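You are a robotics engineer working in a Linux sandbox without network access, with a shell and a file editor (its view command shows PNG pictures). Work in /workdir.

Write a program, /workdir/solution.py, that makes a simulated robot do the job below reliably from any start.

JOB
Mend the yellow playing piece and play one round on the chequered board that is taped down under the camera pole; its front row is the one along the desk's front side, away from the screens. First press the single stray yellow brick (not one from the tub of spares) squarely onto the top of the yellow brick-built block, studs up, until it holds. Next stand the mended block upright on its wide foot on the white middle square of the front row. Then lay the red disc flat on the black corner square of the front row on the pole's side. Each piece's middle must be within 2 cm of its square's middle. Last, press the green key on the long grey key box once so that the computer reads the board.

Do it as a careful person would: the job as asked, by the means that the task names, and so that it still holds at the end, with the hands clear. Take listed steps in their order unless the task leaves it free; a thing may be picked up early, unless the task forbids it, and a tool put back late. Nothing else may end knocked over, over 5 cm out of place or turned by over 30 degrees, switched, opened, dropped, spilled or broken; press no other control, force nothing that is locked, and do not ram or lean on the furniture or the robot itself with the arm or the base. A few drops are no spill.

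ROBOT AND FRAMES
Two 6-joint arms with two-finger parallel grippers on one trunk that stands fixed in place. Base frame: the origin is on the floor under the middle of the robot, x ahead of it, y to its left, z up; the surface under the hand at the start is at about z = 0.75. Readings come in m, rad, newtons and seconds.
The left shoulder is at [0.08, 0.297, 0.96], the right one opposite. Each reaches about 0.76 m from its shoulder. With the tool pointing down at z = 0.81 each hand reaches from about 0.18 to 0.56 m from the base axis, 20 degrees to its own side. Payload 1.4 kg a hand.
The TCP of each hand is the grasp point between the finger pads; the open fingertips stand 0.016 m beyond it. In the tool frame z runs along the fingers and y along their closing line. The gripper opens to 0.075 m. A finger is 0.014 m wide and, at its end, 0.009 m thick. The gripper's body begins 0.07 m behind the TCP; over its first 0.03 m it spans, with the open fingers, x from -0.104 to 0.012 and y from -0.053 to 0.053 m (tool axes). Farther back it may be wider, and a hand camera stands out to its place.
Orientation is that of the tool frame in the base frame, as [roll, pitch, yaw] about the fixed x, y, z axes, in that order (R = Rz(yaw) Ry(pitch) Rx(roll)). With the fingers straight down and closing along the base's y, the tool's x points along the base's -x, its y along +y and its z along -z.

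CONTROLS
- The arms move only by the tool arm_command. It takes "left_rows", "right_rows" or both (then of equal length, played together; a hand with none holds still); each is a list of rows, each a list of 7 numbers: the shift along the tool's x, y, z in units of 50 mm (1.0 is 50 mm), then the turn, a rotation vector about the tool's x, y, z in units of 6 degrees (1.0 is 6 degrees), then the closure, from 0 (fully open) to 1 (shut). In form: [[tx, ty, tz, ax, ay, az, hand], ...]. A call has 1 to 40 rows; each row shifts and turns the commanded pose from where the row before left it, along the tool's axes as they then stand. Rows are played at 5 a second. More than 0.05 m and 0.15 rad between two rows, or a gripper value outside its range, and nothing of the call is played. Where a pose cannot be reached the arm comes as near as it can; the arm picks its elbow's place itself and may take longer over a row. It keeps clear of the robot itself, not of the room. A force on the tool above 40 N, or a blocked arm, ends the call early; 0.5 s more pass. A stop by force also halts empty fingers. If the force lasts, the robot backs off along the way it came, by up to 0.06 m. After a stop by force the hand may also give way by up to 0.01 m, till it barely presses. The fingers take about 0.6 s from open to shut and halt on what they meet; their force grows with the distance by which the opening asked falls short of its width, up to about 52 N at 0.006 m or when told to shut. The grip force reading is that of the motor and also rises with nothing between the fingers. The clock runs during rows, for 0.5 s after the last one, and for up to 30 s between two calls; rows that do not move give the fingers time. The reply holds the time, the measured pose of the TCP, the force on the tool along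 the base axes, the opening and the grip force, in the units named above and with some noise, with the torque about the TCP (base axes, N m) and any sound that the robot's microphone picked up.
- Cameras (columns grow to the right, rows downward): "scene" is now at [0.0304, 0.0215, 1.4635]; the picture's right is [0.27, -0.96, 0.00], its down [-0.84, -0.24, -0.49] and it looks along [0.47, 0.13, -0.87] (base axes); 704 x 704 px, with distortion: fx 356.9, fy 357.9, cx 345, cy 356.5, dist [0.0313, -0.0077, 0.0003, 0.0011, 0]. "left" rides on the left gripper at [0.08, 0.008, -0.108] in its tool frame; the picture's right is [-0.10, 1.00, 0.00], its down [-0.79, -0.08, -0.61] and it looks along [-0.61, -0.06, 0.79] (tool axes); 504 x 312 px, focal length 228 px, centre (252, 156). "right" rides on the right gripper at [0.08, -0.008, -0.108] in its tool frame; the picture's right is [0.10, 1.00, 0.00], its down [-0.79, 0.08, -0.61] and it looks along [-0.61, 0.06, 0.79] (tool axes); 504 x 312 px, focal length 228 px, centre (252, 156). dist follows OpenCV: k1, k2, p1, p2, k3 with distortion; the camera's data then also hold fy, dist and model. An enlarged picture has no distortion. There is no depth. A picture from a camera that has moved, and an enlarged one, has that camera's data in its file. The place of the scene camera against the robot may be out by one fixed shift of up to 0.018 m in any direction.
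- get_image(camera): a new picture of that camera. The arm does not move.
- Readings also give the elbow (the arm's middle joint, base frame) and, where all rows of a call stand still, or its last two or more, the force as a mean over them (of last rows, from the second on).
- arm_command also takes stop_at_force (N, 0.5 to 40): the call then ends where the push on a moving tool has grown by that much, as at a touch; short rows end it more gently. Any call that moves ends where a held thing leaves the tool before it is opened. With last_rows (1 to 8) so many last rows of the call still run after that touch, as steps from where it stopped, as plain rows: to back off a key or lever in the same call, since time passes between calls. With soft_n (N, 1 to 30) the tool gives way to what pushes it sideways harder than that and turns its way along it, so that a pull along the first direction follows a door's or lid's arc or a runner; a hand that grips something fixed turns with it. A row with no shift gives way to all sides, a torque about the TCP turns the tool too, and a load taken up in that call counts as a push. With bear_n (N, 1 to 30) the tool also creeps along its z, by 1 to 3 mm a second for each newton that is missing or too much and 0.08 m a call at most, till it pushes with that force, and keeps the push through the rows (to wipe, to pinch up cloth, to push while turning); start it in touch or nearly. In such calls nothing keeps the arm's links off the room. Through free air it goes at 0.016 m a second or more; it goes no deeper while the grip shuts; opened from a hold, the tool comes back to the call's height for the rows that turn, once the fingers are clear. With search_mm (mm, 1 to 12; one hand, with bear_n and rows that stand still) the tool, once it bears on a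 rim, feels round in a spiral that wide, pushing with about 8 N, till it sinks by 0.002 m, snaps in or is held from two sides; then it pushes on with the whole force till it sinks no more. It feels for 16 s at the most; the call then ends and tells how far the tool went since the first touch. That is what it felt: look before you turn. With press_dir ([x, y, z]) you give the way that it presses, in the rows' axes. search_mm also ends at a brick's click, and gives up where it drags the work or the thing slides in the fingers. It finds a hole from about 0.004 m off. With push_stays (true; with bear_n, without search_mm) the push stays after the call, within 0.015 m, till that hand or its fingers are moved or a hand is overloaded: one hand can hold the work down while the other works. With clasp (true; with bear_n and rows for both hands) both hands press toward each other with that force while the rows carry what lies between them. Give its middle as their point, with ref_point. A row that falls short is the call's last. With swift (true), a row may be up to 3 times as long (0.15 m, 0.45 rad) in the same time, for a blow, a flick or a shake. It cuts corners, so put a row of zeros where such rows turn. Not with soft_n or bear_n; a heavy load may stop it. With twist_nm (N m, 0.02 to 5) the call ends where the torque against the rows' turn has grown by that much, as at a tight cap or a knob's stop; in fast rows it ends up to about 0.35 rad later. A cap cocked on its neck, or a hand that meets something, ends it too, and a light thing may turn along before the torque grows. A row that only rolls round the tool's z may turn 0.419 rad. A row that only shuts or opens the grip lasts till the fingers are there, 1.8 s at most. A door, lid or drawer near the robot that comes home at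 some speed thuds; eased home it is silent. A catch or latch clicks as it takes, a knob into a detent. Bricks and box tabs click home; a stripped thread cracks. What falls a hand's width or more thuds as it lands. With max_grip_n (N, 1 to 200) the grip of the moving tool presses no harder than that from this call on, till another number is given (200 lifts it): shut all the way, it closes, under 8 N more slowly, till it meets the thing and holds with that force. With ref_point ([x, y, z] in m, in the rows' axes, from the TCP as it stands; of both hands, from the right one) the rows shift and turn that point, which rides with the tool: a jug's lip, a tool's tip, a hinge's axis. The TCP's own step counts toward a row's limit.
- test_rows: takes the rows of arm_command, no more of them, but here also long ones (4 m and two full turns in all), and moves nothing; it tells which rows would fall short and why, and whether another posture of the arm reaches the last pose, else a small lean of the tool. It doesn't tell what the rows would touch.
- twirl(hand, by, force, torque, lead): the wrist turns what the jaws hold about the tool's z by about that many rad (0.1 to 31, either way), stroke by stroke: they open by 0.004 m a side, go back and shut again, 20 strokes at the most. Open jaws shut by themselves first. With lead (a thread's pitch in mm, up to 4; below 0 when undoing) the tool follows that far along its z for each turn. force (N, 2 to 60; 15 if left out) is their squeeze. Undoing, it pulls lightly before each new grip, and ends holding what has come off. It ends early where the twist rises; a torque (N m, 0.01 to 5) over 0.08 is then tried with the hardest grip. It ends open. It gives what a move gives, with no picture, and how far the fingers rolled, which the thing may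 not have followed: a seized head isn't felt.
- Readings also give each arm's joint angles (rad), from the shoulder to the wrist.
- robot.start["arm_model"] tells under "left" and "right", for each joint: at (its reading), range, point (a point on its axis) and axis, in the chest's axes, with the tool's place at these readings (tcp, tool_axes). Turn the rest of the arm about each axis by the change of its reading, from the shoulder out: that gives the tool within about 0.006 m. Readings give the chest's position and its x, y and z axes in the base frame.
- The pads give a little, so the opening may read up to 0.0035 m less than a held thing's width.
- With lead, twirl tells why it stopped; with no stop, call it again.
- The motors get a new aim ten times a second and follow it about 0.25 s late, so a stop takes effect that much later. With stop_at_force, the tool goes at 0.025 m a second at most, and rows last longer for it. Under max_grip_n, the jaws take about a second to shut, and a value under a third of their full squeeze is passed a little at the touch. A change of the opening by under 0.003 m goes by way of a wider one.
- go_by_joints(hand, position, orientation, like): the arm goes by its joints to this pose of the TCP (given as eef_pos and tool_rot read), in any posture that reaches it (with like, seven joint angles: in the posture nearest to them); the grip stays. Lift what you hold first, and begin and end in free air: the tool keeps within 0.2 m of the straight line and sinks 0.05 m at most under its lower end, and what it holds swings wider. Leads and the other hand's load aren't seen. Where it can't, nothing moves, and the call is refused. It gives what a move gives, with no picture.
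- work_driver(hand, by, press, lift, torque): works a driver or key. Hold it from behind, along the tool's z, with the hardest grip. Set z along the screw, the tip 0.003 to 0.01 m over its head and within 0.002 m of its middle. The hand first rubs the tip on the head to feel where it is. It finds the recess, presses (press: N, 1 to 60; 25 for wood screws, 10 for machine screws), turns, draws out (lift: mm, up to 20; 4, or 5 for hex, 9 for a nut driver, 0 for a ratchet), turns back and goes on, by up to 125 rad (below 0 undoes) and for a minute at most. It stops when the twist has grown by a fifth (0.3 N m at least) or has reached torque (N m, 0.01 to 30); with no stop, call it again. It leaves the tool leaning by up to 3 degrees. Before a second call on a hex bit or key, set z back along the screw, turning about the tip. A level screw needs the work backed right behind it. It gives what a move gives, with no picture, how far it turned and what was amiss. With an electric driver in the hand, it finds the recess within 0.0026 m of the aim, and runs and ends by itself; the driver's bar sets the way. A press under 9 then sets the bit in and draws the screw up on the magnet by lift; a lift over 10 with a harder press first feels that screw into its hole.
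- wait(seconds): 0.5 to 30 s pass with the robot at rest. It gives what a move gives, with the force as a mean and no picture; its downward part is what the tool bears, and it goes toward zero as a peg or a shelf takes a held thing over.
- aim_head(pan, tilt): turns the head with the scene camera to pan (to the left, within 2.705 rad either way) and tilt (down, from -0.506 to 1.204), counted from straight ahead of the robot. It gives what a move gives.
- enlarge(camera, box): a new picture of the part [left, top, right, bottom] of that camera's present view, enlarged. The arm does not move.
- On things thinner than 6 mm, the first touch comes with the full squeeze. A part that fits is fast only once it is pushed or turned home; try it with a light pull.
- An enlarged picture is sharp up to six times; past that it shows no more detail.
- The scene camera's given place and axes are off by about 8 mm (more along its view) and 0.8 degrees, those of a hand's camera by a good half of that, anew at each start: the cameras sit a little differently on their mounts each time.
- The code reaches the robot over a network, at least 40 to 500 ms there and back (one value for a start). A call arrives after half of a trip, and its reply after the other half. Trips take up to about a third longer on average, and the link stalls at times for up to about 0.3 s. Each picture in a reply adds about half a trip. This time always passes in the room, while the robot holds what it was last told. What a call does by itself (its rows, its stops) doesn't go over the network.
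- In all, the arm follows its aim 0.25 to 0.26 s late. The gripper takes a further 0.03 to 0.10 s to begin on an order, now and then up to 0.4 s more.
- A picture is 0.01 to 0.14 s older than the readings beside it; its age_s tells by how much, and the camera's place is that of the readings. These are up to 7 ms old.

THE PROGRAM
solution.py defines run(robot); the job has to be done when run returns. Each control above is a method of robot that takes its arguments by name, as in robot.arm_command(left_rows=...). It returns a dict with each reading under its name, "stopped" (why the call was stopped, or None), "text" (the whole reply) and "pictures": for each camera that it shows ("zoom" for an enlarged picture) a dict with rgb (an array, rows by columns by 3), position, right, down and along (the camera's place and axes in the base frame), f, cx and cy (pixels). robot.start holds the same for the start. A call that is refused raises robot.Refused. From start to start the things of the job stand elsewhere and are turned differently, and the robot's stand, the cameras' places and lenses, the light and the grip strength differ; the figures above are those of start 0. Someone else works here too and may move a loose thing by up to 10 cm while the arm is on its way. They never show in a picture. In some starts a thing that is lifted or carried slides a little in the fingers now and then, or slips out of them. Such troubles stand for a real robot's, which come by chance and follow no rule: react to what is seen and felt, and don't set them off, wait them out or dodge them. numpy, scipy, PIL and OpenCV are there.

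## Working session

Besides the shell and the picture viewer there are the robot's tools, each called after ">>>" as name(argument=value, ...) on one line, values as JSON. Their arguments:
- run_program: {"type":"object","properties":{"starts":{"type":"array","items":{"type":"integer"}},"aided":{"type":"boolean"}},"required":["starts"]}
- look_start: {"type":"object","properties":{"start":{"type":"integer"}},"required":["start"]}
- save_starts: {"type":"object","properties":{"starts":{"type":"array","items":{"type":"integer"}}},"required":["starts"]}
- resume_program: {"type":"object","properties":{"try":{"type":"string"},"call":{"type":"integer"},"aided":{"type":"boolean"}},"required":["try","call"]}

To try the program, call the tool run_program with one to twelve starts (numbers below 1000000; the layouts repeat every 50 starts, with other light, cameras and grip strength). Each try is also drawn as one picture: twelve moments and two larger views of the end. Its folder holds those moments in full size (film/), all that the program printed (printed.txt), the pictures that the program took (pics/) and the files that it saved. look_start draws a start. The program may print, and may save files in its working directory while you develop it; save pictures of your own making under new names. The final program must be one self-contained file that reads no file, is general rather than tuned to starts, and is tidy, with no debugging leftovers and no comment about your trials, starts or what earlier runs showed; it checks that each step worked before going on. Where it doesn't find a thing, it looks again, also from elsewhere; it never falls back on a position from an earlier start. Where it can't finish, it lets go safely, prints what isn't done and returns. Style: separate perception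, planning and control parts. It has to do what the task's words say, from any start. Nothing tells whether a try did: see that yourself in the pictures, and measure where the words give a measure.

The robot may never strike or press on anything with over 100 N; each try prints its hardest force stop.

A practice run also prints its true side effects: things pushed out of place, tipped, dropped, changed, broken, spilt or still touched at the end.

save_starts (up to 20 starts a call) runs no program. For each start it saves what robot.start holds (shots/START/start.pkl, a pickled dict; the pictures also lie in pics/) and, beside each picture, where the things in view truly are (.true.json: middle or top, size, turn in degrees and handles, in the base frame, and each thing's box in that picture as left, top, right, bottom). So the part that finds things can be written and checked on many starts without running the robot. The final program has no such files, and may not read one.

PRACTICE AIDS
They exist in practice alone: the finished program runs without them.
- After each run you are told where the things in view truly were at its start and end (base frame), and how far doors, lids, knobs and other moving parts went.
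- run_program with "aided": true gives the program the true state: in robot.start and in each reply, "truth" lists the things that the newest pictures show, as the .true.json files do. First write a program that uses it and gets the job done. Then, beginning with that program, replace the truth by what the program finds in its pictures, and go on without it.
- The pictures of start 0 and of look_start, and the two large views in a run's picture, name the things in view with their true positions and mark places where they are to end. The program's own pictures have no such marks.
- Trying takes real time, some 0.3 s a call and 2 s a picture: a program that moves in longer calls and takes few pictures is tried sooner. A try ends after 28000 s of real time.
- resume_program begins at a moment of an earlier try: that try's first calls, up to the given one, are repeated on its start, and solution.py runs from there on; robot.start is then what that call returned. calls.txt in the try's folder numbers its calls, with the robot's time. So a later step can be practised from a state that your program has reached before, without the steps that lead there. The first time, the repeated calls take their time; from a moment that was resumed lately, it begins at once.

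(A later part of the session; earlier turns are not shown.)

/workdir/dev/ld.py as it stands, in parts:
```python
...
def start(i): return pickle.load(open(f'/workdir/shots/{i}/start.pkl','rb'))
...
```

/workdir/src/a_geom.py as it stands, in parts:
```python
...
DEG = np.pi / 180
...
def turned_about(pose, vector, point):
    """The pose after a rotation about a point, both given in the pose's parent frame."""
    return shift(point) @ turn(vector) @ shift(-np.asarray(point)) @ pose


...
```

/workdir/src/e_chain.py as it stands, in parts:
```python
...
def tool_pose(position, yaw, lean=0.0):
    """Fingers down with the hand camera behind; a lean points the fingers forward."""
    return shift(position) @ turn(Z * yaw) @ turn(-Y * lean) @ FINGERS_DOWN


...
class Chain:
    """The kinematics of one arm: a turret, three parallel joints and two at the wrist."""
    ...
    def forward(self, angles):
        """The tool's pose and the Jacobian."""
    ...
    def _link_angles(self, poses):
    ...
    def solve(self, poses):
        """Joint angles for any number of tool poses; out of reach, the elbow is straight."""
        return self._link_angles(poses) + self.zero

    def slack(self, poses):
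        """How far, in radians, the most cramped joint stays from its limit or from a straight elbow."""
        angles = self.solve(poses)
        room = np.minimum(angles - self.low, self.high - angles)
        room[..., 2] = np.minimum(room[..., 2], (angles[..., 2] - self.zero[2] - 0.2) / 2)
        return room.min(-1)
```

```bash
cd /workdir; cat src/c_hand.py src/e_chain.py src/g_arm.py; cat dev/mk.sh dev/logx.py dev/ld.py
```

```text
FINGER_EDGES = np.array([                  # tool x, distance behind the pad, tool z
    [[6.1, 0.2, -2.4], [6.2, 3.3, -52.4]],
    [[5.2, 0.0, 14.5], [-3.8, 0.0, 14.6]],
    [[-8.5, -0.3, 11.1], [-37.7, 1.2, -21.6]],
    [[7.7, 2.2, 9.6], [7.9, 5.6, -10.3]],
    [[8.1, 6.3, -15.3], [8.1, 16.7, -40.0]]]) * MM
FINGER_EDGE_POINTS = (20, 4, 14, 10, 14)


def finger_solids(tool, opening):
    """The two fingers' corners, for masking what they hide."""
    corners = FINGER_EDGES.reshape(-1, 3) + Y * opening / 2
    return [apply(tool, corners * [1, side, 1]) for side in (-1, 1)]


def calibrate_mount(picture, tool, opening):
    """The hand camera's pose in the tool frame, corrected so that the fingers' edges fit."""
    view = View(picture, inverse(tool) @ View.stated_pose(picture))
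    points = np.concatenate([np.linspace(a, b, n) for (a, b), n in zip(FINGER_EDGES, FINGER_EDGE_POINTS)])
    tangents = np.repeat(unit(FINGER_EDGES[:, 1] - FINGER_EDGES[:, 0]), FINGER_EDGE_POINTS, 0)
    points, tangents = (np.r_[a, a * [1, -1, 1]] for a in (points + Y * opening / 2, tangents))
    nx, ny = view.edge_normals(points, tangents)[1].T
    grey = cv2.GaussianBlur(np.log(view.rgb.astype(np.float32).mean(2) + 10), (0, 0), 0.9)
    gradient = np.dstack([cv2.Sobel(grey, cv2.CV_32F, 1, 0), cv2.Sobel(grey, cv2.CV_32F, 0, 1)]) / 8

    def merit(offsets):
        gx, gy = np.moveaxis(sample(gradient, view.project(points - offsets[:, None])), -1, 0)
        strength = np.clip(abs(gx * nx + gy * ny) - abs(gx * ny - gy * nx), 0, None)
        return (strength / (strength + 0.04)).mean(1)

    sideways, forward = np.arange(-12, 12.1, 0.6), np.arange(-22, 22.1, 1.5)
    grid = np.array(list(itertools.product(sideways, sideways, forward))) @ view.pose[:3, :3].T
    best = grid[np.concatenate([merit(part * MM) for part in np.array_split(grid, 16)]).argmax()]
    simplex = best + np.r_[np.zeros((1, 3)), np.eye(3) / 2]
    result = minimize(lambda offset: -merit(offset[None] * MM)[0], best, method="Nelder-Mead",
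                      options=dict(initial_simplex=simplex, xatol=0.02, fatol=1e-4))
    return shift(result.x * MM) @ view.pose


# ======================================================================================
# Planning
# ======================================================================================

MOVING_JOINTS = [0, 1, 3, 4, 5, 6]
JOINT_STIFFNESS = np.array([80, 80, 80, 10, 10, 10])      # N m / rad
FINGERS_DOWN = turn(Y * np.pi)


def tool_pose(position, yaw, lean=0.0):
    """Fingers down with the hand camera behind; a lean points the fingers forward."""
    return shift(position) @ turn(Z * yaw) @ turn(-Y * lean) @ FINGERS_DOWN


def dot(a, b):
    return (a * b).sum(-1)


class Chain:
    """The kinematics of one arm: a turret, three parallel joints and two at the wrist."""

    def __init__(self, start, side):
        model = start["arm_model"][side]
        chest = frame(np.array(start["chest axes"]).T, start["chest position"])
        self.rest = np.array(model["at"])[MOVING_JOINTS]
        self.low, self.high = np.array(model["range"])[MOVING_JOINTS].T
        self.points = apply(chest, np.array(model["point"])[MOVING_JOINTS])
        self.axes = unit(np.array(model["axis"])[MOVING_JOINTS] @ chest[:3, :3].T)
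        self.tool = chest @ frame(np.array(model["tool_axes"]).T, model["tcp"])
        self.tool[:3, :3] = Rotation.from_matrix(self.tool[:3, :3]).as_matrix()
        self.turret, shoulder, elbow, forearm_end, hand_joint, roll_joint = self.points
        wrist = hand_joint + self.axes[4] * dot(roll_joint - hand_joint, self.axes[4])
        self.wrist_in_tool = apply(inverse(self.tool), wrist)
        outward = np.cross(self.axes[1], Z)
        flat = lambda vector: dot(vector, outward) + 1j * dot(vector, Z)
        self.shoulder, self.wrist_link = flat(shoulder - self.turret), flat(wrist - forearm_end) / flat(self.axes[4])
        self.upper_arm, self.forearm = abs(flat(elbow - shoulder)), abs(flat(forearm_end - elbow))
        self.zero = self.rest - self._link_angles(self.tool)

    def forward(self, angles):
        """The tool's pose and the Jacobian."""
        axes, origin = np.eye(3), np.zeros(3)
        places, directions = np.zeros((2, 6, 3))
        for i, (point, axis) in enumerate(zip(self.points, self.axes)):
            places[i], directions[i] = axes @ point + origin, axes @ axis
            axes = axes @ rotation(axis * (angles[i] - self.rest[i]))
            origin = places[i] - axes @ point
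        pose = frame(axes, origin) @ self.tool
        return pose, np.r_[np.cross(directions, pose[:3, 3] - places).T, directions.T]

    def _link_angles(self, poses):
        wrist = poses[..., :3, :3] @ self.wrist_in_tool + poses[..., :3, 3] - self.turret
        outward = unit(wrist * [1, 1, 0])
        across, back, camera_side = np.cross(Z, outward), -poses[..., :3, 2], poses[..., :3, 0]
        flat = lambda vector: dot(vector, outward) + 1j * dot(vector, Z)
        hinge = unit(np.cross(across, back))
        reach = flat(wrist) - self.wrist_link * flat(hinge) - self.shoulder
        cosine = (abs(reach) ** 2 - self.upper_arm ** 2 - self.forearm ** 2) / (2 * self.upper_arm * self.forearm)
        bend = np.arccos(np.clip(cosine, -1, 1))
        upper = np.angle(reach) + np.angle(self.upper_arm + self.forearm * np.exp(1j * bend))
        return np.stack([-np.arctan2(outward[..., 1], outward[..., 0]), -upper, bend,
                         upper - bend - np.angle(flat(hinge)), -np.arcsin(np.clip(dot(back, across), -1, 1)),
                         np.arctan2(dot(camera_side, np.cross(hinge, back)), -dot(camera_side, hinge))], -1)

    def solve(self, poses):
        """Joint angles for any number of tool poses; out of reach, the elbow is straight."""
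        return self._link_angles(poses) + self.zero

    def slack(self, poses):
        """How far, in radians, the most cramped joint stays from its limit or from a straight elbow."""
        angles = self.solve(poses)
        room = np.minimum(angles - self.low, self.high - angles)
        room[..., 2] = np.minimum(room[..., 2], (angles[..., 2] - self.zero[2] - 0.2) / 2)
        return room.min(-1)


# ======================================================================================
# Control
# ======================================================================================

FULL_OPENING = 75 * MM
ROW_SHIFT, ROW_TURN = 50 * MM, 6 * DEG
HAND_PICTURE = np.array([504, 312])


class Link:
    """The robot together with its latest readings."""

    def __init__(self, robot):
        self.robot = robot
        self.readings = robot.start

    def act(self, control, **arguments):
        self.readings = getattr(self.robot, control)(**arguments)
        return self.readings

    def picture(self, camera, box=None):
        if box is None:
            return self.robot.get_image(camera=camera)["pictures"][camera]
        return self.robot.enlarge(camera=camera, box=[float(edge) for edge in box])["pictures"]["zoom"]


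class Arm:
    """One arm with its gripper and hand camera."""

    def __init__(self, link, side):
        self.link, self.side = link, side
        start = link.robot.start
        self.chain = Chain(start, side)
        self.command = self.pose
        self.closure = 0.0
        self.lens = start["pictures"][side]
        self.mount = calibrate_mount(self.lens, self.pose, self.opening)

    def _reading(self, name):
        return np.array(self.link.readings[f"{self.side}_{name}"], float)

    @property
    def pose(self):
        return frame(Rotation.from_euler("xyz", self._reading("tool_rot")).as_matrix(), self._reading("eef_pos"))

    @property
    def angles(self):
        return self._reading("joint angles")[MOVING_JOINTS]

    @property
    def opening(self):
        return float(self._reading("opening"))

    def follow(self, poses, opening=None, **options):
        """Plays one row to each pose; returns why the arm stopped early, if it did."""
        if opening is not None:
            self.closure = float(np.clip(1 - opening / FULL_OPENING, 0, 1))
        for first in range(0, len(poses), 40):
            rows = []
            for pose in poses[first:first + 40]:
                step = inverse(self.command) @ pose
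                rows.append([*(step[:3, 3] / ROW_SHIFT), *(rotvec(step[:3, :3]) / ROW_TURN), self.closure])
                self.command = pose
            reply = self.link.act("arm_command", **{f"{self.side}_rows": np.array(rows).tolist()}, **options)
            if reply["stopped"]:
                self.command = self.pose
                return reply["stopped"]
        return None

    def move(self, *goals, step=25 * MM, rest=1, **options):
        """Goes in straight lines from goal to goal."""
        poses = [self.command]
        for goal in goals:
            origin = poses[-1]
            way = difference(goal, origin)
            count = int(np.ceil(max(np.linalg.norm(way[:3]) / step, np.linalg.norm(way[3:]) / 0.1, 1)))
            poses += [displaced(origin, way * (i + 1) / count) for i in range(count)]
        return self.follow(poses[1:] + poses[-1:] * rest, **options)

    def set_opening(self, opening, **options):
        return self.follow([self.command] * 2, opening=opening, **options)

    def run_in(self, goal, direction, tolerance=0.5 * MM, tries=4):
        """Comes to rest on a goal, every joint arriving from the same side as in a move along
        the direction. The joints' friction then leaves a steady lag, which the command makes up."""
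        jacobian = self.chain.forward(self.angles)[1]
        rates = np.linalg.solve(jacobian, np.r_[direction, 0, 0, 0])
        sides = np.where(abs(rates) > 0.3, np.sign(rates), 1)
        retreat = -jacobian @ (rates * 6 * MM + sides * [0.012, 0.02, 0.02, 0.016, 0.014, 0.016])
        retreat[:3] -= direction * max(0, retreat[:3] @ direction + 6 * MM)
        lag = difference(self.command, self.pose)
        for _ in range(tries):
            aim = displaced(goal, lag)
            self.follow([displaced(aim, retreat * share) for share in (1, 1, 0.6, 0.3, 0.1, 0, 0)])
            lag, miss = difference(self.command, self.pose), difference(goal, self.pose)
            if np.linalg.norm(miss[:3]) < tolerance and np.linalg.norm(miss[3:]) < 10 * tolerance:
                break

    def look(self, point=None, span=None):
        """The hand camera's view; enlarged, if asked, to so much around a point."""
        camera, box = self.pose @ self.mount, None
        if point is not None:
            whole = View(self.lens, camera)
            half = np.clip(span * whole.scale_at(point), HAND_PICTURE[1] / 6, HAND_PICTURE[1]) / 2
            half = half * HAND_PICTURE / HAND_PICTURE[1]
            middle = np.clip(whole.project(point) + 0.5, half, HAND_PICTURE - half)
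            box = np.r_[middle - half, middle + half]
        return View(self.link.picture(self.side, box), camera)
#!/bin/bash
# mk.sh [experiment] : builds solution.py (with the logger)
cd /workdir; cat src/*.py ${1:+dev/$1} dev/logx.py > solution.py; python3 -c "import ast;ast.parse(open('solution.py').read())"
# appended to the program for development only
import pickle as _pk, time as _tm, sys as _sys
np.set_printoptions(precision=1,suppress=True,linewidth=200)
LOG=[]
def desc(T): return np.r_[T[:3,3]*1e3,np.degrees([-T[1,2],T[0,2],heading(T[:3,0])])]
def mmdeg(d): return np.r_[d[:3]*1e3,np.degrees(d[3:])]
_act=Link.act
def act(self,control,**k):
    r=_act(self,control,**k); LOG.append(dict(kind='move',control=control,args=k,r={a:b for a,b in r.items() if a not in('pictures','truth','arm_model')})); return r
Link.act=act
_look=Arm.look
def look(self,*a,**k):
    v=_look(self,*a,**k); LOG.append(dict(kind='pic',cam=self.side,tag=_sys._getframe(1).f_code.co_name,view=dict(v.__dict__),tool=self.pose,opening=self.opening,time=self.link.readings['time'],fits=[])); v.log=LOG[-1]; return v
Arm.look=look
_search=EdgeFitter.search
def search(self,shape,*a,**k):
    s,T=_search(self,shape,*a,**k)
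    if hasattr(self.view,'log'): self.view.log['fits'].append((s,T,self.view.project(apply(T,self._edges(shape,T)[0])),getattr(shape,'storeys',-1)))
    return s,T
EdgeFitter.search=search
_run=run
def run(robot):
    try: _run(robot)
    finally: _pk.dump(dict(log=LOG,start=robot.start),open('log.pkl','wb'))
import sys,pickle,glob,time; sys.path.insert(0,'/workdir/dev')
exec(''.join(open(f).read() for f in sorted(glob.glob('/workdir/src/*.py'))))
from mont import mont; from lay import layout
np.set_printoptions(precision=1,suppress=True,linewidth=220)
def desc(T): return np.r_[T[:3,3]*1e3,np.degrees([-T[1,2],T[0,2],heading(T[:3,0])])]
def mmdeg(d): return np.r_[d[:3]*1e3,np.degrees(d[3:])]
def start(i): return pickle.load(open(f'/workdir/shots/{i}/start.pkl','rb'))
def runlog(n,s='*'): return pickle.load(open(sorted(glob.glob('/workdir/runs/%03d_start%s'%(n,s)))[0]+'/log.pkl','rb'))
def mkview(l): v=View.__new__(View); v.__dict__.update(l['view']); return v
def pics(D): return [l for l in D['log'] if l['kind']=='pic']
def over(v,S,T,s=1.0,im=None):
    im=cv2.resize(v.rgb,None,fx=s,fy=s,interpolation=cv2.INTER_CUBIC) if im is None else im
    for u in v.project(apply(T,S.visible_edges(T,v.origin)[0])): cv2.circle(im,tuple(np.round(((u+.5)*s-.5)*16).astype(int)),8,(255,0,255),-1,cv2.LINE_AA,4)
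    return im
```

```bash
cd /workdir; cat dev/x0.py dev/x2.py dev/w.py
```

```text
B=BrickShape(0);K=BrickShape(2);K3=BrickShape(3)
def show(a,tag):
    r=a.link.readings; h=a.side
    print(tag,'t',r['time'],a.pose[:3,3]*1e3,'lag',mmdeg(difference(a.command,a.pose)),'F',r.get(h+'_mean force') or r[h+'_wrist_force'],'op',a.opening,r['stopped'] and r['stopped'][:90],[(k,v) for k,v in r.items() if 'sound' in k or 'heard' in k or 'went' in k])
def loc(a,S,G,span,tilt,yaw,depth,rad,hidden=(),tag=''):
    v=a.look(apply(G,S.middle),span); v.log['tag']=tag
    s,T=EdgeFitter(v,list(hidden)+finger_solids(a.pose,a.opening)).search(S,poses_around(S,G,v.origin,tilt*DEG,yaw*DEG,depth*MM),rad*MM); print(tag,'%.2f'%s,desc(T)); return T,v
def flip(T,ref):
    T2=T@turn(Z*np.pi); return T if np.trace(T[:3,:3].T@ref[:3,:3])>np.trace(T2[:3,:3].T@ref[:3,:3]) else T2
def prep(robot):
    L=Link(robot); a=Arm(L,'left'); r=Arm(L,'right'); T={t['name']:t for t in robot.start['truth']}
    r.move(tool_pose([0.25,-0.35,0.95],0))
    b=np.array(T['top brick']['centre']); k=np.array(T['middle brick']['centre']); b[2]=k[2]=0.75
    G=frame(rotation(Z*T['top brick']['yaw']*DEG),b); ref=tool_pose(b,heading(b-[0.06,0.3,0])-0.3); G=flip(G@FINGERS_DOWN,ref)@FINGERS_DOWN
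    a.move(G@shift([0,0,0.06])@FINGERS_DOWN,opening=0.05)
    G,_=loc(a,B,G,0.08,5,6,8,20,tag='brick')
    a.move(G@shift([0,0,0.032])@FINGERS_DOWN,opening=0.034); a.run_in(G@shift([0,0,0.032])@FINGERS_DOWN,-Z)
    G,_=loc(a,B,G,0.05,3,0,4,6,tag='brick')
    a.run_in(G@shift([0,0,0.026])@FINGERS_DOWN,-Z); show(a,'above')
    a.move(shift(-Z*0.02)@a.command,step=0.002,stop_at_force=4); show(a,'touch')
    goal=G@FINGERS_DOWN; goal[:3,3]=G[:3,3]+G[:3,2]*(inverse(G)@a.pose)[2,3]+Z*0.0035; a.run_in(goal,-Z,0.001,3); show(a,'raised'); a.set_opening(0); show(a,'shut')
    a.move(shift(Z*0.05)@a.command)
    H,_=loc(a,B,a.pose@shift([0,0,0.017])@FINGERS_DOWN,0.042,4,0,4,6,tag='held'); H=inverse(a.pose)@H; print('inhand',desc(FINGERS_DOWN@H))
    G=frame(rotation(Z*T['middle brick']['yaw']*DEG),k); ref=tool_pose(k,heading(k-[0.06,0.3,0])); G=flip(G@FINGERS_DOWN,ref)@FINGERS_DOWN
    a.move(G@shift([0.01,0,0.0288+0.03])@inverse(H))
    G,_=loc(a,K,G,0.08,5,6,8,20,B.placed(a.pose@H),tag='block')
    for gap in(0.012,):
        goal=G@shift([0,0,0.0288+gap])@inverse(H); a.move(goal); a.run_in(goal,-G[:3,2],0.002,1); print('miss',mmdeg(difference(goal,a.pose)))
        G,_=loc(a,K,G,0.055,3,0,4,4,B.placed(a.pose@H),tag='hover'); print('  rel',desc(inverse(G)@a.pose@H))
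    return a,G,H
def rel(a,G,H,tag):
    H2,_=loc(a,B,a.pose@H,0.042,3,0,0,4,tag='held');G,_=loc(a,K,G,0.055,3,0,4,6,B.placed(H2),tag=tag); print('  rel',desc(inverse(G)@H2),'inhand',desc(FINGERS_DOWN@inverse(a.pose)@H2)); return G

KS=np.array([80,80,80,10,10,10.])
def seat(a,G,H):
    for attempt in range(8):
        goal=G@shift([0,0,0.0288+0.004])@inverse(H); a.run_in(goal,-G[:3,2],0.8*MM,3)
        G,_=loc(a,K,G,0.055,0,3,4,4,B.placed(a.pose@H),tag='hover'); d=desc(inverse(G)@a.pose@H); print('  rel',d)
        if np.hypot(*d[:2])>1.1: continue
        a.move(shift(-G[:3,2]*(d[2]-28.8+4)*MM)@a.command,step=0.002,rest=2); show(a,'down')
        G,_=loc(a,K,G,0.055,0,3,4,4,B.placed(a.pose@H),tag='down'); d=desc(inverse(G)@a.pose@H); print('  rel',d)
        if np.hypot(*d[:2])<1.1 and d[2]<29.6: return G
def push(a,n,f):
    J=a.chain.forward(a.angles)[2]; a.move(displaced(a.command,J@(J.T@np.r_[-n*f,0,0,0]/KS)),step=0.003,rest=2)

def test(a,G,H):
    a.move(shift(Z*0.02)@a.pose,step=0.005); show(a,'up')
    G,_=loc(a,K,shift(Z*0.008)@G,0.06,0,3,8,10,B.placed(a.pose@H),tag='up'); z=(inverse(G)@a.pose@H)[2,3]; print('HOLDS' if z<0.0305 else 'loose',z); return G,z<0.0305
def run(robot):
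    a,G,H=prep(robot)
    for top in(13,17,21,'s20','s28'):
        print('=== attempt',top)
        G=seat(a,G,H); c0=a.command; p0=a.pose
        if isinstance(top,str):
            a.follow([a.command]*3,bear_n=int(top[1:]),search_mm=2); show(a,'search'); print(a.link.readings['stopped']); G=rel(a,G,H,'snap')
        else:
            for i in range(14):
                push(a,Z,2.7); r=a.link.readings; print('%.1f'%r['left_mean force'][2],r.get('heard',''),end='; ')
                if r.get('heard') or r['left_mean force'][2]>top-1.2: break
            print(); G=rel(a,G,H,'snap'); a.move(c0,step=0.008)
        G,ok=test(a,G,H)
        if ok: return
    a.move(shift(Z*0.03)@a.pose,tool_pose([0.3,0.25,0.80],0),tool_pose([0.3,0.25,0.772],0)); a.set_opening(0.04); a.move(tool_pose([0.3,0.25,0.84],0))
    g=G@shift([0,0,0.03])@FINGERS_DOWN; a.move(shift(Z*0.05)@g,g); a.set_opening(0); a.move(shift(Z*0.04)@g); show(a,'lifted'); a.look(G[:3,3]+Z*0.02,0.1)
# python3 w.py run sel cols scale : montage of logged views with fits
import pickle,sys,glob; sys.path.insert(0,'/workdir/dev'); from mont import *
d=sorted(glob.glob("/workdir/runs/%03d_start%s"%(int(sys.argv[1].split(":")[0]),(sys.argv[1].split(":")+["*"])[1])))[0]
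P=[l for l in pickle.load(open(d+'/log.pkl','rb'))['log'] if l['kind']=='pic']
sel=sys.argv[2].split(',') if len(sys.argv)>2 and sys.argv[2] else None
if sel: sel=[x for s in sel for x in ([str(i) for i in range(int(s.split('-')[0]),int(s.split('-')[1])+1)] if '-' in s else [s])]
ims=[]
for k,l in enumerate(P):
    if sel is None or l['tag'] in sel or str(k) in sel:
        im=l['view']['rgb'].copy()
        if len(sys.argv)<=5:
          for f in l['fits']:
            for u in f[2]: cv2.circle(im,tuple(np.round(np.clip(u,-999,999)*16).astype(int)),6,(0,90,255),-1,cv2.LINE_AA,4)
        if im.shape[0]>312: im=cv2.resize(im,(312,312),interpolation=cv2.INTER_AREA) if len(sys.argv)<=6 else im
        cv2.putText(im,'%d %s t%.0f %s'%(k,l['tag'],l['time'],' '.join('%.2f'%f[0] for f in l['fits'])),(4,16),0,0.55,(0,255,255),1); ims.append(im)
mont(ims,int(sys.argv[3]) if len(sys.argv)>3 else 4,'/workdir/dev/m1.png',float(sys.argv[4]) if len(sys.argv)>4 else 0.8)
```

```bash
cd /workdir; cat dev/lay.py dev/mont.py dev/x3.py; python3 - <<'E'
exec(open('dev/ld.py').read())
np.set_printoptions(precision=3)
s=start(0)
for side in('left','right'):
    m=s['arm_model'][side]
    print(side); print(np.array(m['at'])); print(np.array(m['axis'])); print(np.array(m['point'])); print(np.array(m['range']).T)
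print(s.keys())
import json
T=json.load(open('shots/0/pics/000_scene.true.json')) if glob.glob('shots/0/pics/000_scene.true.json') else None
print(glob.glob('shots/0/*/*'))
print(T)
E
```

```text
import json,glob,numpy as np
def layout(i):
    T={}
    for f in glob.glob(f'/workdir/shots/{i}/pics/*.true.json'):
        for t in json.load(open(f))['things']: T[t['name']]=t
    return T
if __name__=='__main__':
  for i in range(40):
    T=layout(i); c=lambda n:np.array(T[n].get('centre',T[n].get('top')))[:2]*1e3 if n in T else np.array([np.nan]*2)
    r=lambda p,s:np.hypot(p[0]-60,p[1]-300*s)
    b,k,d,q=c('top brick'),c('middle brick'),c('disc'),c('front centre square'); q2=c('front right square')
    print('%2d brick %3.0f %4.0f r%3.0f | block %3.0f %4.0f y%4.0f r%3.0f/%3.0f | disc %3.0f %4.0f r%3.0f/%3.0f | sq %3.0f %4.0f r%3.0f/%3.0f  r%3.0f/%3.0f | bk %3.0f kd %3.0f'%(i,*b,r(b,1),*k,T['middle brick']['yaw'],r(k,1),r(k,-1),*d,r(d,1),r(d,-1),*q,r(q,1),r(q,-1),r(q2,1),r(q2,-1),np.linalg.norm(b-k),np.linalg.norm(k-d)))
import numpy as np, cv2
from PIL import Image
def mont(ims,cols,path,scale=1):
    ims=[np.asarray(i) for i in ims]
    if scale!=1: ims=[cv2.resize(i,None,fx=scale,fy=scale,interpolation=cv2.INTER_AREA if scale<1 else cv2.INTER_CUBIC) for i in ims]
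    h=max(i.shape[0] for i in ims); w=max(i.shape[1] for i in ims); rows=-(-len(ims)//cols)
    W=np.zeros((rows*h,cols*w,3),np.uint8)
    for k,i in enumerate(ims): W[k//cols*h:k//cols*h+i.shape[0],k%cols*w:k%cols*w+i.shape[1]]=i if i.ndim==3 else i[...,None]
    Image.fromarray(W).save(path)
def scene(L,P=None,span=None):
    pic=L.picture('scene')  if P is None else None
    if P is not None:
        v=View(L.robot.start['pictures']['scene']); u=v.project(P); h=span*v.scale_at(P)/2; pic=L.picture('scene',np.r_[u-h,u+h])
    v=View(pic); LOG.append(dict(kind='pic',cam='scene',tag='scene',view=dict(v.__dict__),time=0,fits=[]))
def run(robot):
    L=Link(robot); a=Arm(L,'left'); r=Arm(L,'right'); T={t['name']:t for t in robot.start['truth']}
    a.move(tool_pose([0.26,0.38,0.97],0.38)); r.move(tool_pose([0.26,-0.38,0.97],-0.38))
    sq=np.array(T['front centre square']['top']); w=(T['front centre square']['yaw']+90)*DEG; Bd=frame(rotation(Z*w),sq)
    key=apply(Bd,[0.02,-0.307,0.032]); d=np.array(T['disc']['centre'])
    scene(L); scene(L,apply(Bd,[0.06,0,0]),0.45); scene(L,apply(Bd,[0.02,-0.37,0]),0.3); scene(L,apply(Bd,[0.2,0.6,0]),0.4)
    az=heading(key-[0.06,-0.3,0]); lean=max(0,np.hypot(*(key-[0.06,-0.3,0])[:2])-0.44)*190*DEG
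    r.move(tool_pose(key+Z*0.12,az,lean),opening=0); r.look(); r.move(tool_pose(key+Z*0.04,az,lean)); r.look(); r.look(key,0.06)
    r.move(tool_pose(key+Z*0.12,az,lean)); az=heading(d-[0.06,-0.3,0]); r.move(tool_pose(d+Z*0.06,az,0.3),opening=0.07); r.look(); r.look(d,0.08)
    r.move(tool_pose([0.26,-0.38,0.97],-0.38))
    az=heading(sq-[0.06,0.3,0]); lean=max(0,np.hypot(*(sq-[0.06,0.3,0])[:2])-0.44)*190*DEG
    a.move(tool_pose(sq+Z*0.1,az,lean),opening=0.016); a.look(); a.move(tool_pose(sq+Z*0.05,az,lean)); a.look(); scene(L,apply(Bd,[0.0,0,0.1]),0.5)
left
[0.17  0.088 0.    1.87  1.177 1.563 0.168]
[[ 0.     0.    -1.   ]
 [ 0.169  0.986  0.   ]
 [ 0.     0.     0.   ]
 [ 0.169  0.986  0.   ]
 [ 0.169  0.986  0.   ]
 [ 0.986 -0.169  0.007]
 [-0.005  0.008  1.   ]]
[[ 0.06   0.3   -0.041]
 [ 0.08   0.297  0.   ]
 [ 0.08   0.297  0.   ]
 [ 0.102  0.293  0.263]
 [ 0.348  0.251  0.226]
 [ 0.388  0.244  0.152]
 [ 0.349  0.25   0.117]]
[[-2.583 -1.536  0.     0.035 -1.536  0.035 -2.059]
 [ 3.019  2.059  0.     3.054  1.536  3.107  2.059]]
right
[0.813 0.384 0.    1.501 1.248 1.576 0.811]
[[ 0.     0.     1.   ]
 [-0.727  0.687  0.   ]
 [ 0.     0.     0.   ]
 [-0.727  0.687  0.   ]
 [-0.727  0.687  0.   ]
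 [-0.687 -0.727 -0.009]
 [ 0.01   0.003 -1.   ]]
[[ 0.06  -0.3   -0.041]
 [ 0.074 -0.285  0.   ]
 [ 0.074 -0.285  0.   ]
 [ 0.142 -0.214  0.245]
 [ 0.315 -0.031  0.226]
 [ 0.342 -0.002  0.153]
 [ 0.315 -0.03   0.117]]
[[-2.583 -1.536  0.     0.035 -1.536  0.035 -2.059]
 [ 3.019  2.059  0.     3.054  1.536  3.107  2.059]]
dict_keys(['stopped', 'text', 'time', 'left_eef_pos', 'left_tool_rot', 'left_wrist_force', 'left_moment', 'left_opening', 'left_gripper_force', 'left_joint angles', 'left_elbow', 'right_eef_pos', 'right_tool_rot', 'right_wrist_force', 'right_moment', 'right_opening', 'right_gripper_force', 'right_joint angles', 'right_elbow', 'chest position', 'chest axes', 'head pan, tilt', 'pictures', 'arm_model'])
['shots/0/pics/000_scene.png', 'shots/0/pics/000_left.json', 'shots/0/pics/000_left.png', 'shots/0/pics/000_scene.json', 'shots/0/pics/000_scene.true.json', 'shots/0/pics/000_right.true.json', 'shots/0/pics/000_right.png', 'shots/0/pics/000_left.true.json', 'shots/0/pics/000_right.json']
{'time_s': 0.0, 'things': [{'name': 'middle brick', 'centre': [0.296, 0.117, 0.774], 'size': [0.032, 0.016, 0.01], 'yaw': 129.0, 'tilt': 0, 'foot_top_z': [0.769, 0.779], 'box': [332, 401, 349, 414]}, {'name': 'block', 'centre': [0.302, 0.122, 0.755], 'size': [0.032, 0.016, 0.01], 'yaw': 129.0, 'tilt': 0, 'foot_top_z': [0.75, 0.76]}, {'name': 'front centre square', 'top': [0.479, 0.163, 0.753], 'size': [0.058, 0.059], 'yaw': -90.0}, {'name': 'disc', 'centre': [0.254, 0.031, 0.753], 'size': [0.049, 0.049, 0.006], 'yaw': -83.0, 'tilt': 0, 'foot_top_z': [0.75, 0.756], 'box': [363, 428, 388, 453]}, {'name': 'front right square', 'top': [0.479, 0.105, 0.753], 'size': [0.058, 0.059], 'yaw': -90.0}, {'name': 'read key', 'centre': [0.499, -0.144, 0.782], 'handles': [[0.499, -0.144, 0.785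]], 'moves': 'slides', 'axis': [0.0, 0.0, -1.0], 'now': -0.0, 'shut_open': [0.0, 0.002]}, {'name': 'top brick', 'centre': [0.27, 0.23, 0.755], 'size': [0.032, 0.016, 0.01], 'yaw': -90.0, 'tilt': 0, 'foot_top_z': [0.75, 0.76], 'box': [278, 402, 295, 414]}, {'name': 'lower brick', 'centre': [0.296, 0.117, 0.764], 'size': [0.032, 0.016, 0.01], 'yaw': 129.0, 'tilt': 0, 'foot_top_z': [0.76, 0.769], 'box': [332, 409, 349, 416]}, {'name': 'foot brick', 'centre': [0.29, 0.112, 0.755], 'size': [0.032, 0.016, 0.01], 'yaw': 129.0, 'tilt': 0, 'foot_top_z': [0.75, 0.76], 'box': [334, 410, 351, 421]}, {'name': 'hint key', 'centre': [0.499, -0.178, 0.781], 'handles': [[0.499, -0.178, 0.785]], 'moves': 'slides', 'axis': [0.0, 0.0, -1.0], 'now': -0.0, 'shut_open': [0.0, 0.002], 'box': [489, 352, 499, 362]}, {'name': 'new key', 'centre': [0.499, -0.212, 0.781], 'handles': [[0.499, -0.212, 0.785]], 'moves': 'slides', 'axis': [0.0, 0.0, -1.0], 'now': -0.0, 'shut_open': [0.0, 0.002], 'box': [505, 356, 515, 366]}, {'name': 'key box', 'centre': [0.495, -0.22, 0.765], 'size': [0.2, 0.075, 0.03], 'yaw': -90.0, 'tilt': 0, 'foot_top_z': [0.75, 0.78], 'box': [482, 344, 562, 395]}, {'name': 'save key', 'centre': [0.499, -0.246, 0.781], 'handles': [[0.499, -0.246, 0.785]], 'moves': 'slides', 'axis': [0.0, 0.0, -1.0], 'now': -0.0, 'shut_open': [0.0, 0.002], 'box': [521, 360, 532, 370]}, {'name': 'level dial', 'centre': [0.497, -0.29, 0.788], 'handles': [[0.497, -0.29, 0.791]], 'moves': 'turns', 'axis': [0.0, 0.0, 1.0], 'pivot': [0.497, -0.29, 0.78], 'now': 0.0, 'shut_open': [0.0, 70.0], 'box': [542, 364, 556, 375]}, {'name': 'white wire', 'centre': [0.5, 0.5, 0.754], 'corners': [[0.563, 0.671, 0.757], [0.563, 0.671, 0.757], [0.465, 0.393, 0.754], [0.554, 0.378, 0.754]], 'top_z': 0.757, 'box': [176, 270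, 220, 314]}, {'name': 'camera shutter', 'centre': [0.523, 0.141, 1.225], 'handles': [[0.51, 0.141, 1.229]], 'moves': 'slides', 'axis': [0.0, -1.0, 0.0], 'now': 0.022, 'shut_open': [0.0, 0.022], 'box': [357, 102, 377, 125]}]}
```

View /workdir/start0/pics/000_scene.png

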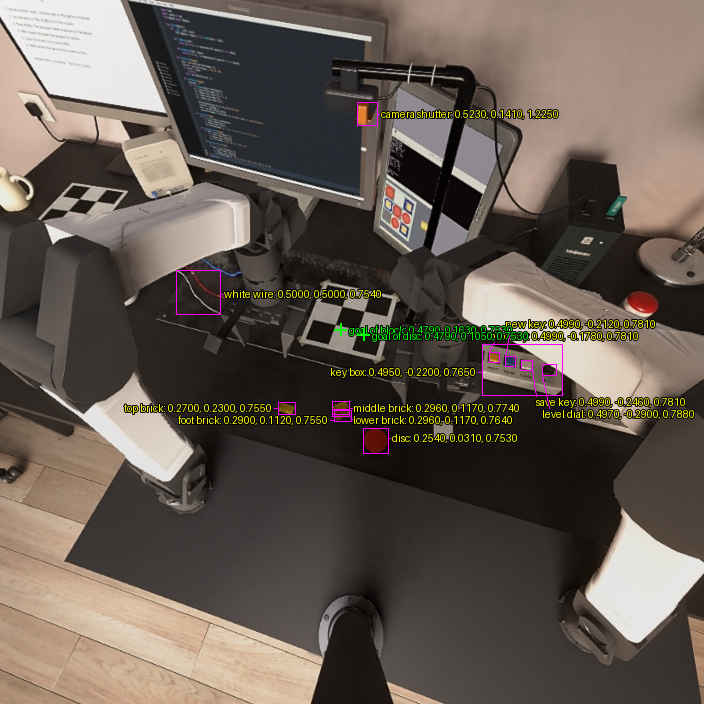

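```bash
cd /workdir; python3 - <<'E'
s=open('src/e_chain.py').read()
s=s.replace("""        outward = np.cross(self.axes[1], Z)
""","""        outward, mirror = np.cross(self.axes[1], Z), -np.sign(self.axes[0, 2])
        self.senses = np.array([mirror, 1, 1, 1, mirror, mirror])
""")
s=s.replace("""        self.shoulder, self.wrist_link = flat(shoulder - self.turret), flat(wrist - forearm_end) / flat(self.axes[4])
""","""        self.shoulder = flat(shoulder - self.turret)
        self.wrist_link = flat(wrist - forearm_end) / flat(mirror * self.axes[4])
""")
s=s.replace("self.zero = self.rest - self._link_angles(self.tool)","self.zero = self.rest - self.senses * self._link_angles(self.tool)")
s=s.replace("return self._link_angles(poses) + self.zero","return self.senses * self._link_angles(poses) + self.zero")
open('src/e_chain.py','w').write(s)
E
python3 - <<'E'
exec(open('dev/ld.py').read())
np.set_printoptions(precision=3)
for i in (0,11):
  s=start(i)
  for side in('left','right'):
    c=Chain(s,side); rng=np.random.default_rng(0); e=[]
    for k in range(200):
        q=c.rest+rng.uniform(-.5,.5,6); T,_=c.forward(q); e.append(abs(c.solve(T)-q).max())
    print(side,c.zero,np.median(e),np.max(e))
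c=Chain(start(0),'left')
print('slack vs radius (rows) and lean (cols 0..60), z=0.775, radial yaw')
for r in np.arange(0.14,0.72,0.04):
    print('%.2f'%r, np.array([c.slack(tool_pose(c.turret*[1,1,0]+[r,0,0.775],0,l*DEG)) for l in range(-20,61,10)]))
print('yaw offset 90 with lean about radial-perp axis')
for r in np.arange(0.14,0.72,0.04):
    p=c.turret*[1,1,0]+[r,0,0.775]
    print('%.2f'%r, np.array([c.slack(turned_about(tool_pose(p,np.pi/2,0),-Y*l*DEG,p)) for l in range(-20,61,10)]))
E
```

```text
left [-0.     1.571  0.24   1.33   1.571  0.   ] 4.492963061575317e-05 0.00013572892051727514
right [0.    1.571 0.24  1.331 1.571 0.   ] 9.72039765727295e-05 0.00034227362539929196
left [-0.     1.571  0.24   1.33   1.571 -0.   ] 8.882210451222061e-05 0.00025900907617093516
right [-0.     1.571  0.24   1.331  1.571 -0.   ] 3.639365941132677e-05 0.0001116434301424718
slack vs radius (rows) and lean (cols 0..60), z=0.775, radial yaw
0.14 [ 0.66   0.508  0.355  0.201  0.047 -0.103 -0.231 -1.119 -2.537]
0.18 [ 0.787  0.678  0.515  0.351  0.186  0.02  -0.148 -0.49  -2.347]
0.22 [ 0.696  0.857  0.683  0.51   0.337  0.165 -0.005 -0.162 -1.19 ]
0.26 [ 0.596  0.783  0.862  0.677  0.496  0.319  0.149 -0.003 -0.292]
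0.30 [0.482 0.678 0.781 0.854 0.663 0.48  0.307 0.156 0.042]
0.34 [0.346 0.561 0.677 0.785 0.84  0.648 0.471 0.318 0.206]
0.38 [0.166 0.423 0.56  0.682 0.793 0.825 0.642 0.484 0.366]
0.42 [-0.193  0.238  0.422  0.566  0.69   0.8    0.821  0.657  0.505]
0.46 [-0.189 -0.1    0.238  0.43   0.575  0.697  0.802  0.837  0.62 ]
0.50 [-0.186 -0.1   -0.1    0.249  0.441  0.583  0.699  0.792  0.733]
0.54 [-0.184 -0.1   -0.1   -0.1    0.264  0.45   0.584  0.688  0.765]
0.58 [-0.181 -0.1   -0.1   -0.1   -0.1    0.277  0.45   0.572  0.659]
0.62 [-0.179 -0.1   -0.1   -0.1   -0.1   -0.1    0.277  0.435  0.538]
0.66 [-0.177 -0.1   -0.1   -0.1   -0.1   -0.1   -0.1    0.255  0.394]
0.70 [-0.176 -0.1   -0.1   -0.1   -0.1   -0.1   -0.1   -0.1    0.191]
yaw offset 90 with lean about radial-perp axis
0.14 [ 0.511  0.362  0.213  0.066 -0.075 -0.205 -0.328 -1.821 -0.155]
0.18 [ 0.661  0.519  0.36   0.201  0.044 -0.109 -0.254 -1.557 -1.547]
0.22 [ 0.637  0.661  0.516  0.348  0.183  0.025 -0.116 -0.529 -1.232]
0.26 [ 0.618  0.638  0.656  0.505  0.334  0.172  0.031 -0.057 -0.726]
0.30 [ 0.55   0.62   0.634  0.647  0.493  0.327  0.184  0.085 -0.335]
0.34 [ 0.44   0.606  0.617  0.627  0.634  0.489  0.342  0.236 -0.067]
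0.38 [0.307 0.562 0.604 0.611 0.616 0.616 0.506 0.394 0.132]
0.42 [0.127 0.425 0.566 0.599 0.602 0.601 0.596 0.558 0.292]
0.46 [-0.22   0.242  0.43   0.573  0.591  0.589  0.584  0.573  0.433]
0.50 [-0.215 -0.1    0.25   0.438  0.578  0.58   0.574  0.564  0.55 ]
0.54 [-0.21  -0.1   -0.1    0.262  0.444  0.572  0.566  0.557  0.544]
0.58 [-0.206 -0.1   -0.1   -0.1    0.27   0.442  0.56   0.551  0.539]
0.62 [-0.203 -0.1   -0.1   -0.1   -0.1    0.266  0.423  0.524  0.535]
0.66 [-0.199 -0.1   -0.1   -0.1   -0.1   -0.1    0.237  0.377  0.456]
0.70 [-0.197 -0.1   -0.1   -0.1   -0.1   -0.1   -0.1    0.163  0.288]
```

```bash
cd /workdir; python3 dev/lay.py; python3 dev/w.py 14:11 0-3 2 1.0 n f
```

```text
 0 brick 270  230 r221 | block 296  117 y 129 r299/479 | disc 254   31 r332/384 | sq 479  163 r441/624  r462/583 | bk 116 kd  96
 1 brick 270  230 r221 | block 368  158 y-154 r339/552 | disc 221  -52 r387/296 | sq 479  163 r441/624  r462/583 | bk 122 kd 256
 2 brick 320  180 r286 | block 187   55 y 100 r276/377 | disc 338 -135 r516/323 | sq 529  113 r505/625  r529/588 | bk 183 kd 243
 3 brick 320  230 r269 | block 264  198 y -85 r228/538 | disc 290 -208 r558/248 | sq 529  163 r489/659  r508/620 | bk  64 kd 407
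 4 brick 370  230 r318 | block 322   -4 y  64 r401/395 | disc 386   -8 r448/438 | sq 579  163 r537/696  r554/658 | bk 239 kd  64
 5 brick 370  180 r332 | block 449    4 y-139 r489/494 | disc 425  -70 r520/431 | sq 579  113 r552/663  r574/629 | bk 193 kd  78
 6 brick 370  130 r354 | block 364   82 y  55 r374/488 | disc 333  -30 r428/384 | sq 579   63 r571/633  r597/602 | bk  48 kd 116
 7 brick 270  180 r242 | block 274  119 y  59 r280/470 | disc 211  -46 r378/295 | sq 479  113 r459/588  r485/549 | bk  61 kd 177
 8 brick 320  130 r311 | block 401   35 y  83 r432/478 | disc 375  -52 r472/401 | sq 529   63 r525/593  r554/559 | bk 125 kd  91
 9 brick 320  130 r311 | block 276  -55 y-140 r416/327 | disc 291 -302 r645/231 | sq 529   63 r525/593  r554/559 | bk 190 kd 247
10 brick 320  130 r311 | block 248   31 y-116 r328/381 | disc 431 -277 r686/372 | sq 529   63 r525/593  r554/559 | bk 122 kd 358
11 brick 566  184 r519 | block 448  105 y-102 r434/561 | disc 316   76 r340/455 | sq 666  -12 r682/671  r666/617 | bk 142 kd 135
12 brick 270  130 r270 | block 339   13 y 179 r400/419 | disc 305 -185 r543/271 | sq 479   63 r481/554  r512/518 | bk 136 kd 201
13 brick 320  130 r311 | block 227  104 y -56 r257/437 | disc 219 -104 r434/252 | sq 529   63 r525/593  r554/559 | bk  97 kd 208
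14 brick 320  180 r286 | block 378  158 y  58 r348/558 | disc 271 -103 r455/289 | sq 529  113 r505/625  r529/588 | bk  62 kd 282
15 brick 320  180 r286 | block 372  127 y 119 r357/529 | disc 375 -155 r553/347 | sq 529  113 r505/625  r529/588 | bk  74 kd 282
16 brick 320  230 r269 | block 260   23 y  58 r342/380 | disc 373 -100 r508/371 | sq 529  163 r489/659  r508/620 | bk 216 kd 167
17 brick 320  180 r286 | block 236  126 y 166 r247/461 | disc 354 -123 r515/343 | sq 529  113 r505/625  r529/588 | bk 100 kd 276
18 brick 370  180 r332 | block 292  -41 y  87 r412/348 | disc 453 -168 r611/415 | sq 579  113 r552/663  r574/629 | bk 234 kd 205
19 brick 320  130 r311 | block 232  -44 y -89 r385/308 | disc 211 -139 r464/221 | sq 529   63 r525/593  r554/559 | bk 195 kd  97
20 brick 270  130 r270 | block 330  -52 y -55 r444/367 | disc 279 -218 r562/234 | sq 479   63 r481/554  r512/518 | bk 192 kd 174
21 brick 370  180 r332 | block 335   70 y -39 r359/461 | disc 285 -169 r520/260 | sq 579  113 r552/663  r574/629 | bk 115 kd 244
22 brick 320  180 r286 | block 233   75 y-175 r284/413 | disc 357  -11 r430/414 | sq 529  113 r505/625  r529/588 | bk 136 kd 151
23 brick 420  180 r379 | block 333  130 y-110 r322/509 | disc 345 -139 r523/327 | sq 629  113 r599/703  r620/671 | bk 100 kd 269
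24 brick 566  184 r519 | block 451  239 y-158 r396/666 | disc 267  -77 r430/304 | sq 666  -12 r682/671  r666/617 | bk 127 kd 366
25 brick 370  180 r332 | block 286   71 y  24 r322/434 | disc 266  -74 r427/306 | sq 579  113 r552/663  r574/629 | bk 138 kd 146
26 brick 370  230 r318 | block 435   31 y-101 r462/500 | disc 332 -163 r537/305 | sq 579  163 r537/696  r554/658 | bk 209 kd 220
27 brick 270  230 r221 | block 233  209 y -74 r195/538 | disc 269  -17 r380/352 | sq 479  163 r441/624  r462/583 | bk  43 kd 229
28 brick 320  180 r286 | block 407   23 y -99 r444/474 | disc 273 -164 r511/253 | sq 529  113 r505/625  r529/588 | bk 179 kd 230
29 brick 320  230 r269 | block 305   49 y -67 r351/426 | disc 365  -55 r468/391 | sq 529  163 r489/659  r508/620 | bk 182 kd 120
30 brick 320  180 r286 | block 249   27 y  37 r332/378 | disc 424  -50 r505/442 | sq 529  113 r505/625  r529/588 | bk 169 kd 191
31 brick 370  230 r318 | block 297   75 y -15 r327/444 | disc 367   33 r407/453 | sq 579  163 r537/696  r554/658 | bk 171 kd  82
32 brick 566  184 r519 | block 399  205 y 150 r352/608 | disc 489    1 r523/524 | sq 666  -12 r682/671  r666/617 | bk 168 kd 223
33 brick 320  230 r269 | block 261  193 y 130 r228/532 | disc 254  -37 r389/327 | sq 529  163 r489/659  r508/620 | bk  70 kd 230
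34 brick 320  230 r269 | block 181   87 y 115 r245/405 | disc 334  -24 r424/389 | sq 529  163 r489/659  r508/620 | bk 199 kd 189
35 brick 320  180 r286 | block 370  -28 y  84 r451/412 | disc 261 -201 r540/224 | sq 529  113 r505/625  r529/588 | bk 214 kd 204
36 brick 270  230 r221 | block 363  143 y-117 r341/537 | disc 266 -168 r511/245 | sq 479  163 r441/624  r462/583 | bk 127 kd 326
37 brick 370  180 r332 | block 335  -61 y-168 r454/364 | disc 434  -11 r486/473 | sq 579  113 r552/663  r574/629 | bk 244 kd 111
38 brick 370  130 r354 | block 238   -6 y  56 r354/344 | disc 315 -265 r620/257 | sq 579   63 r571/633  r597/602 | bk 190 kd 270
39 brick 370  180 r332 | block 276   87 y-112 r303/443 | disc 401 -151 r565/372 | sq 579  113 r552/663  r574/629 | bk 132 kd 269
```

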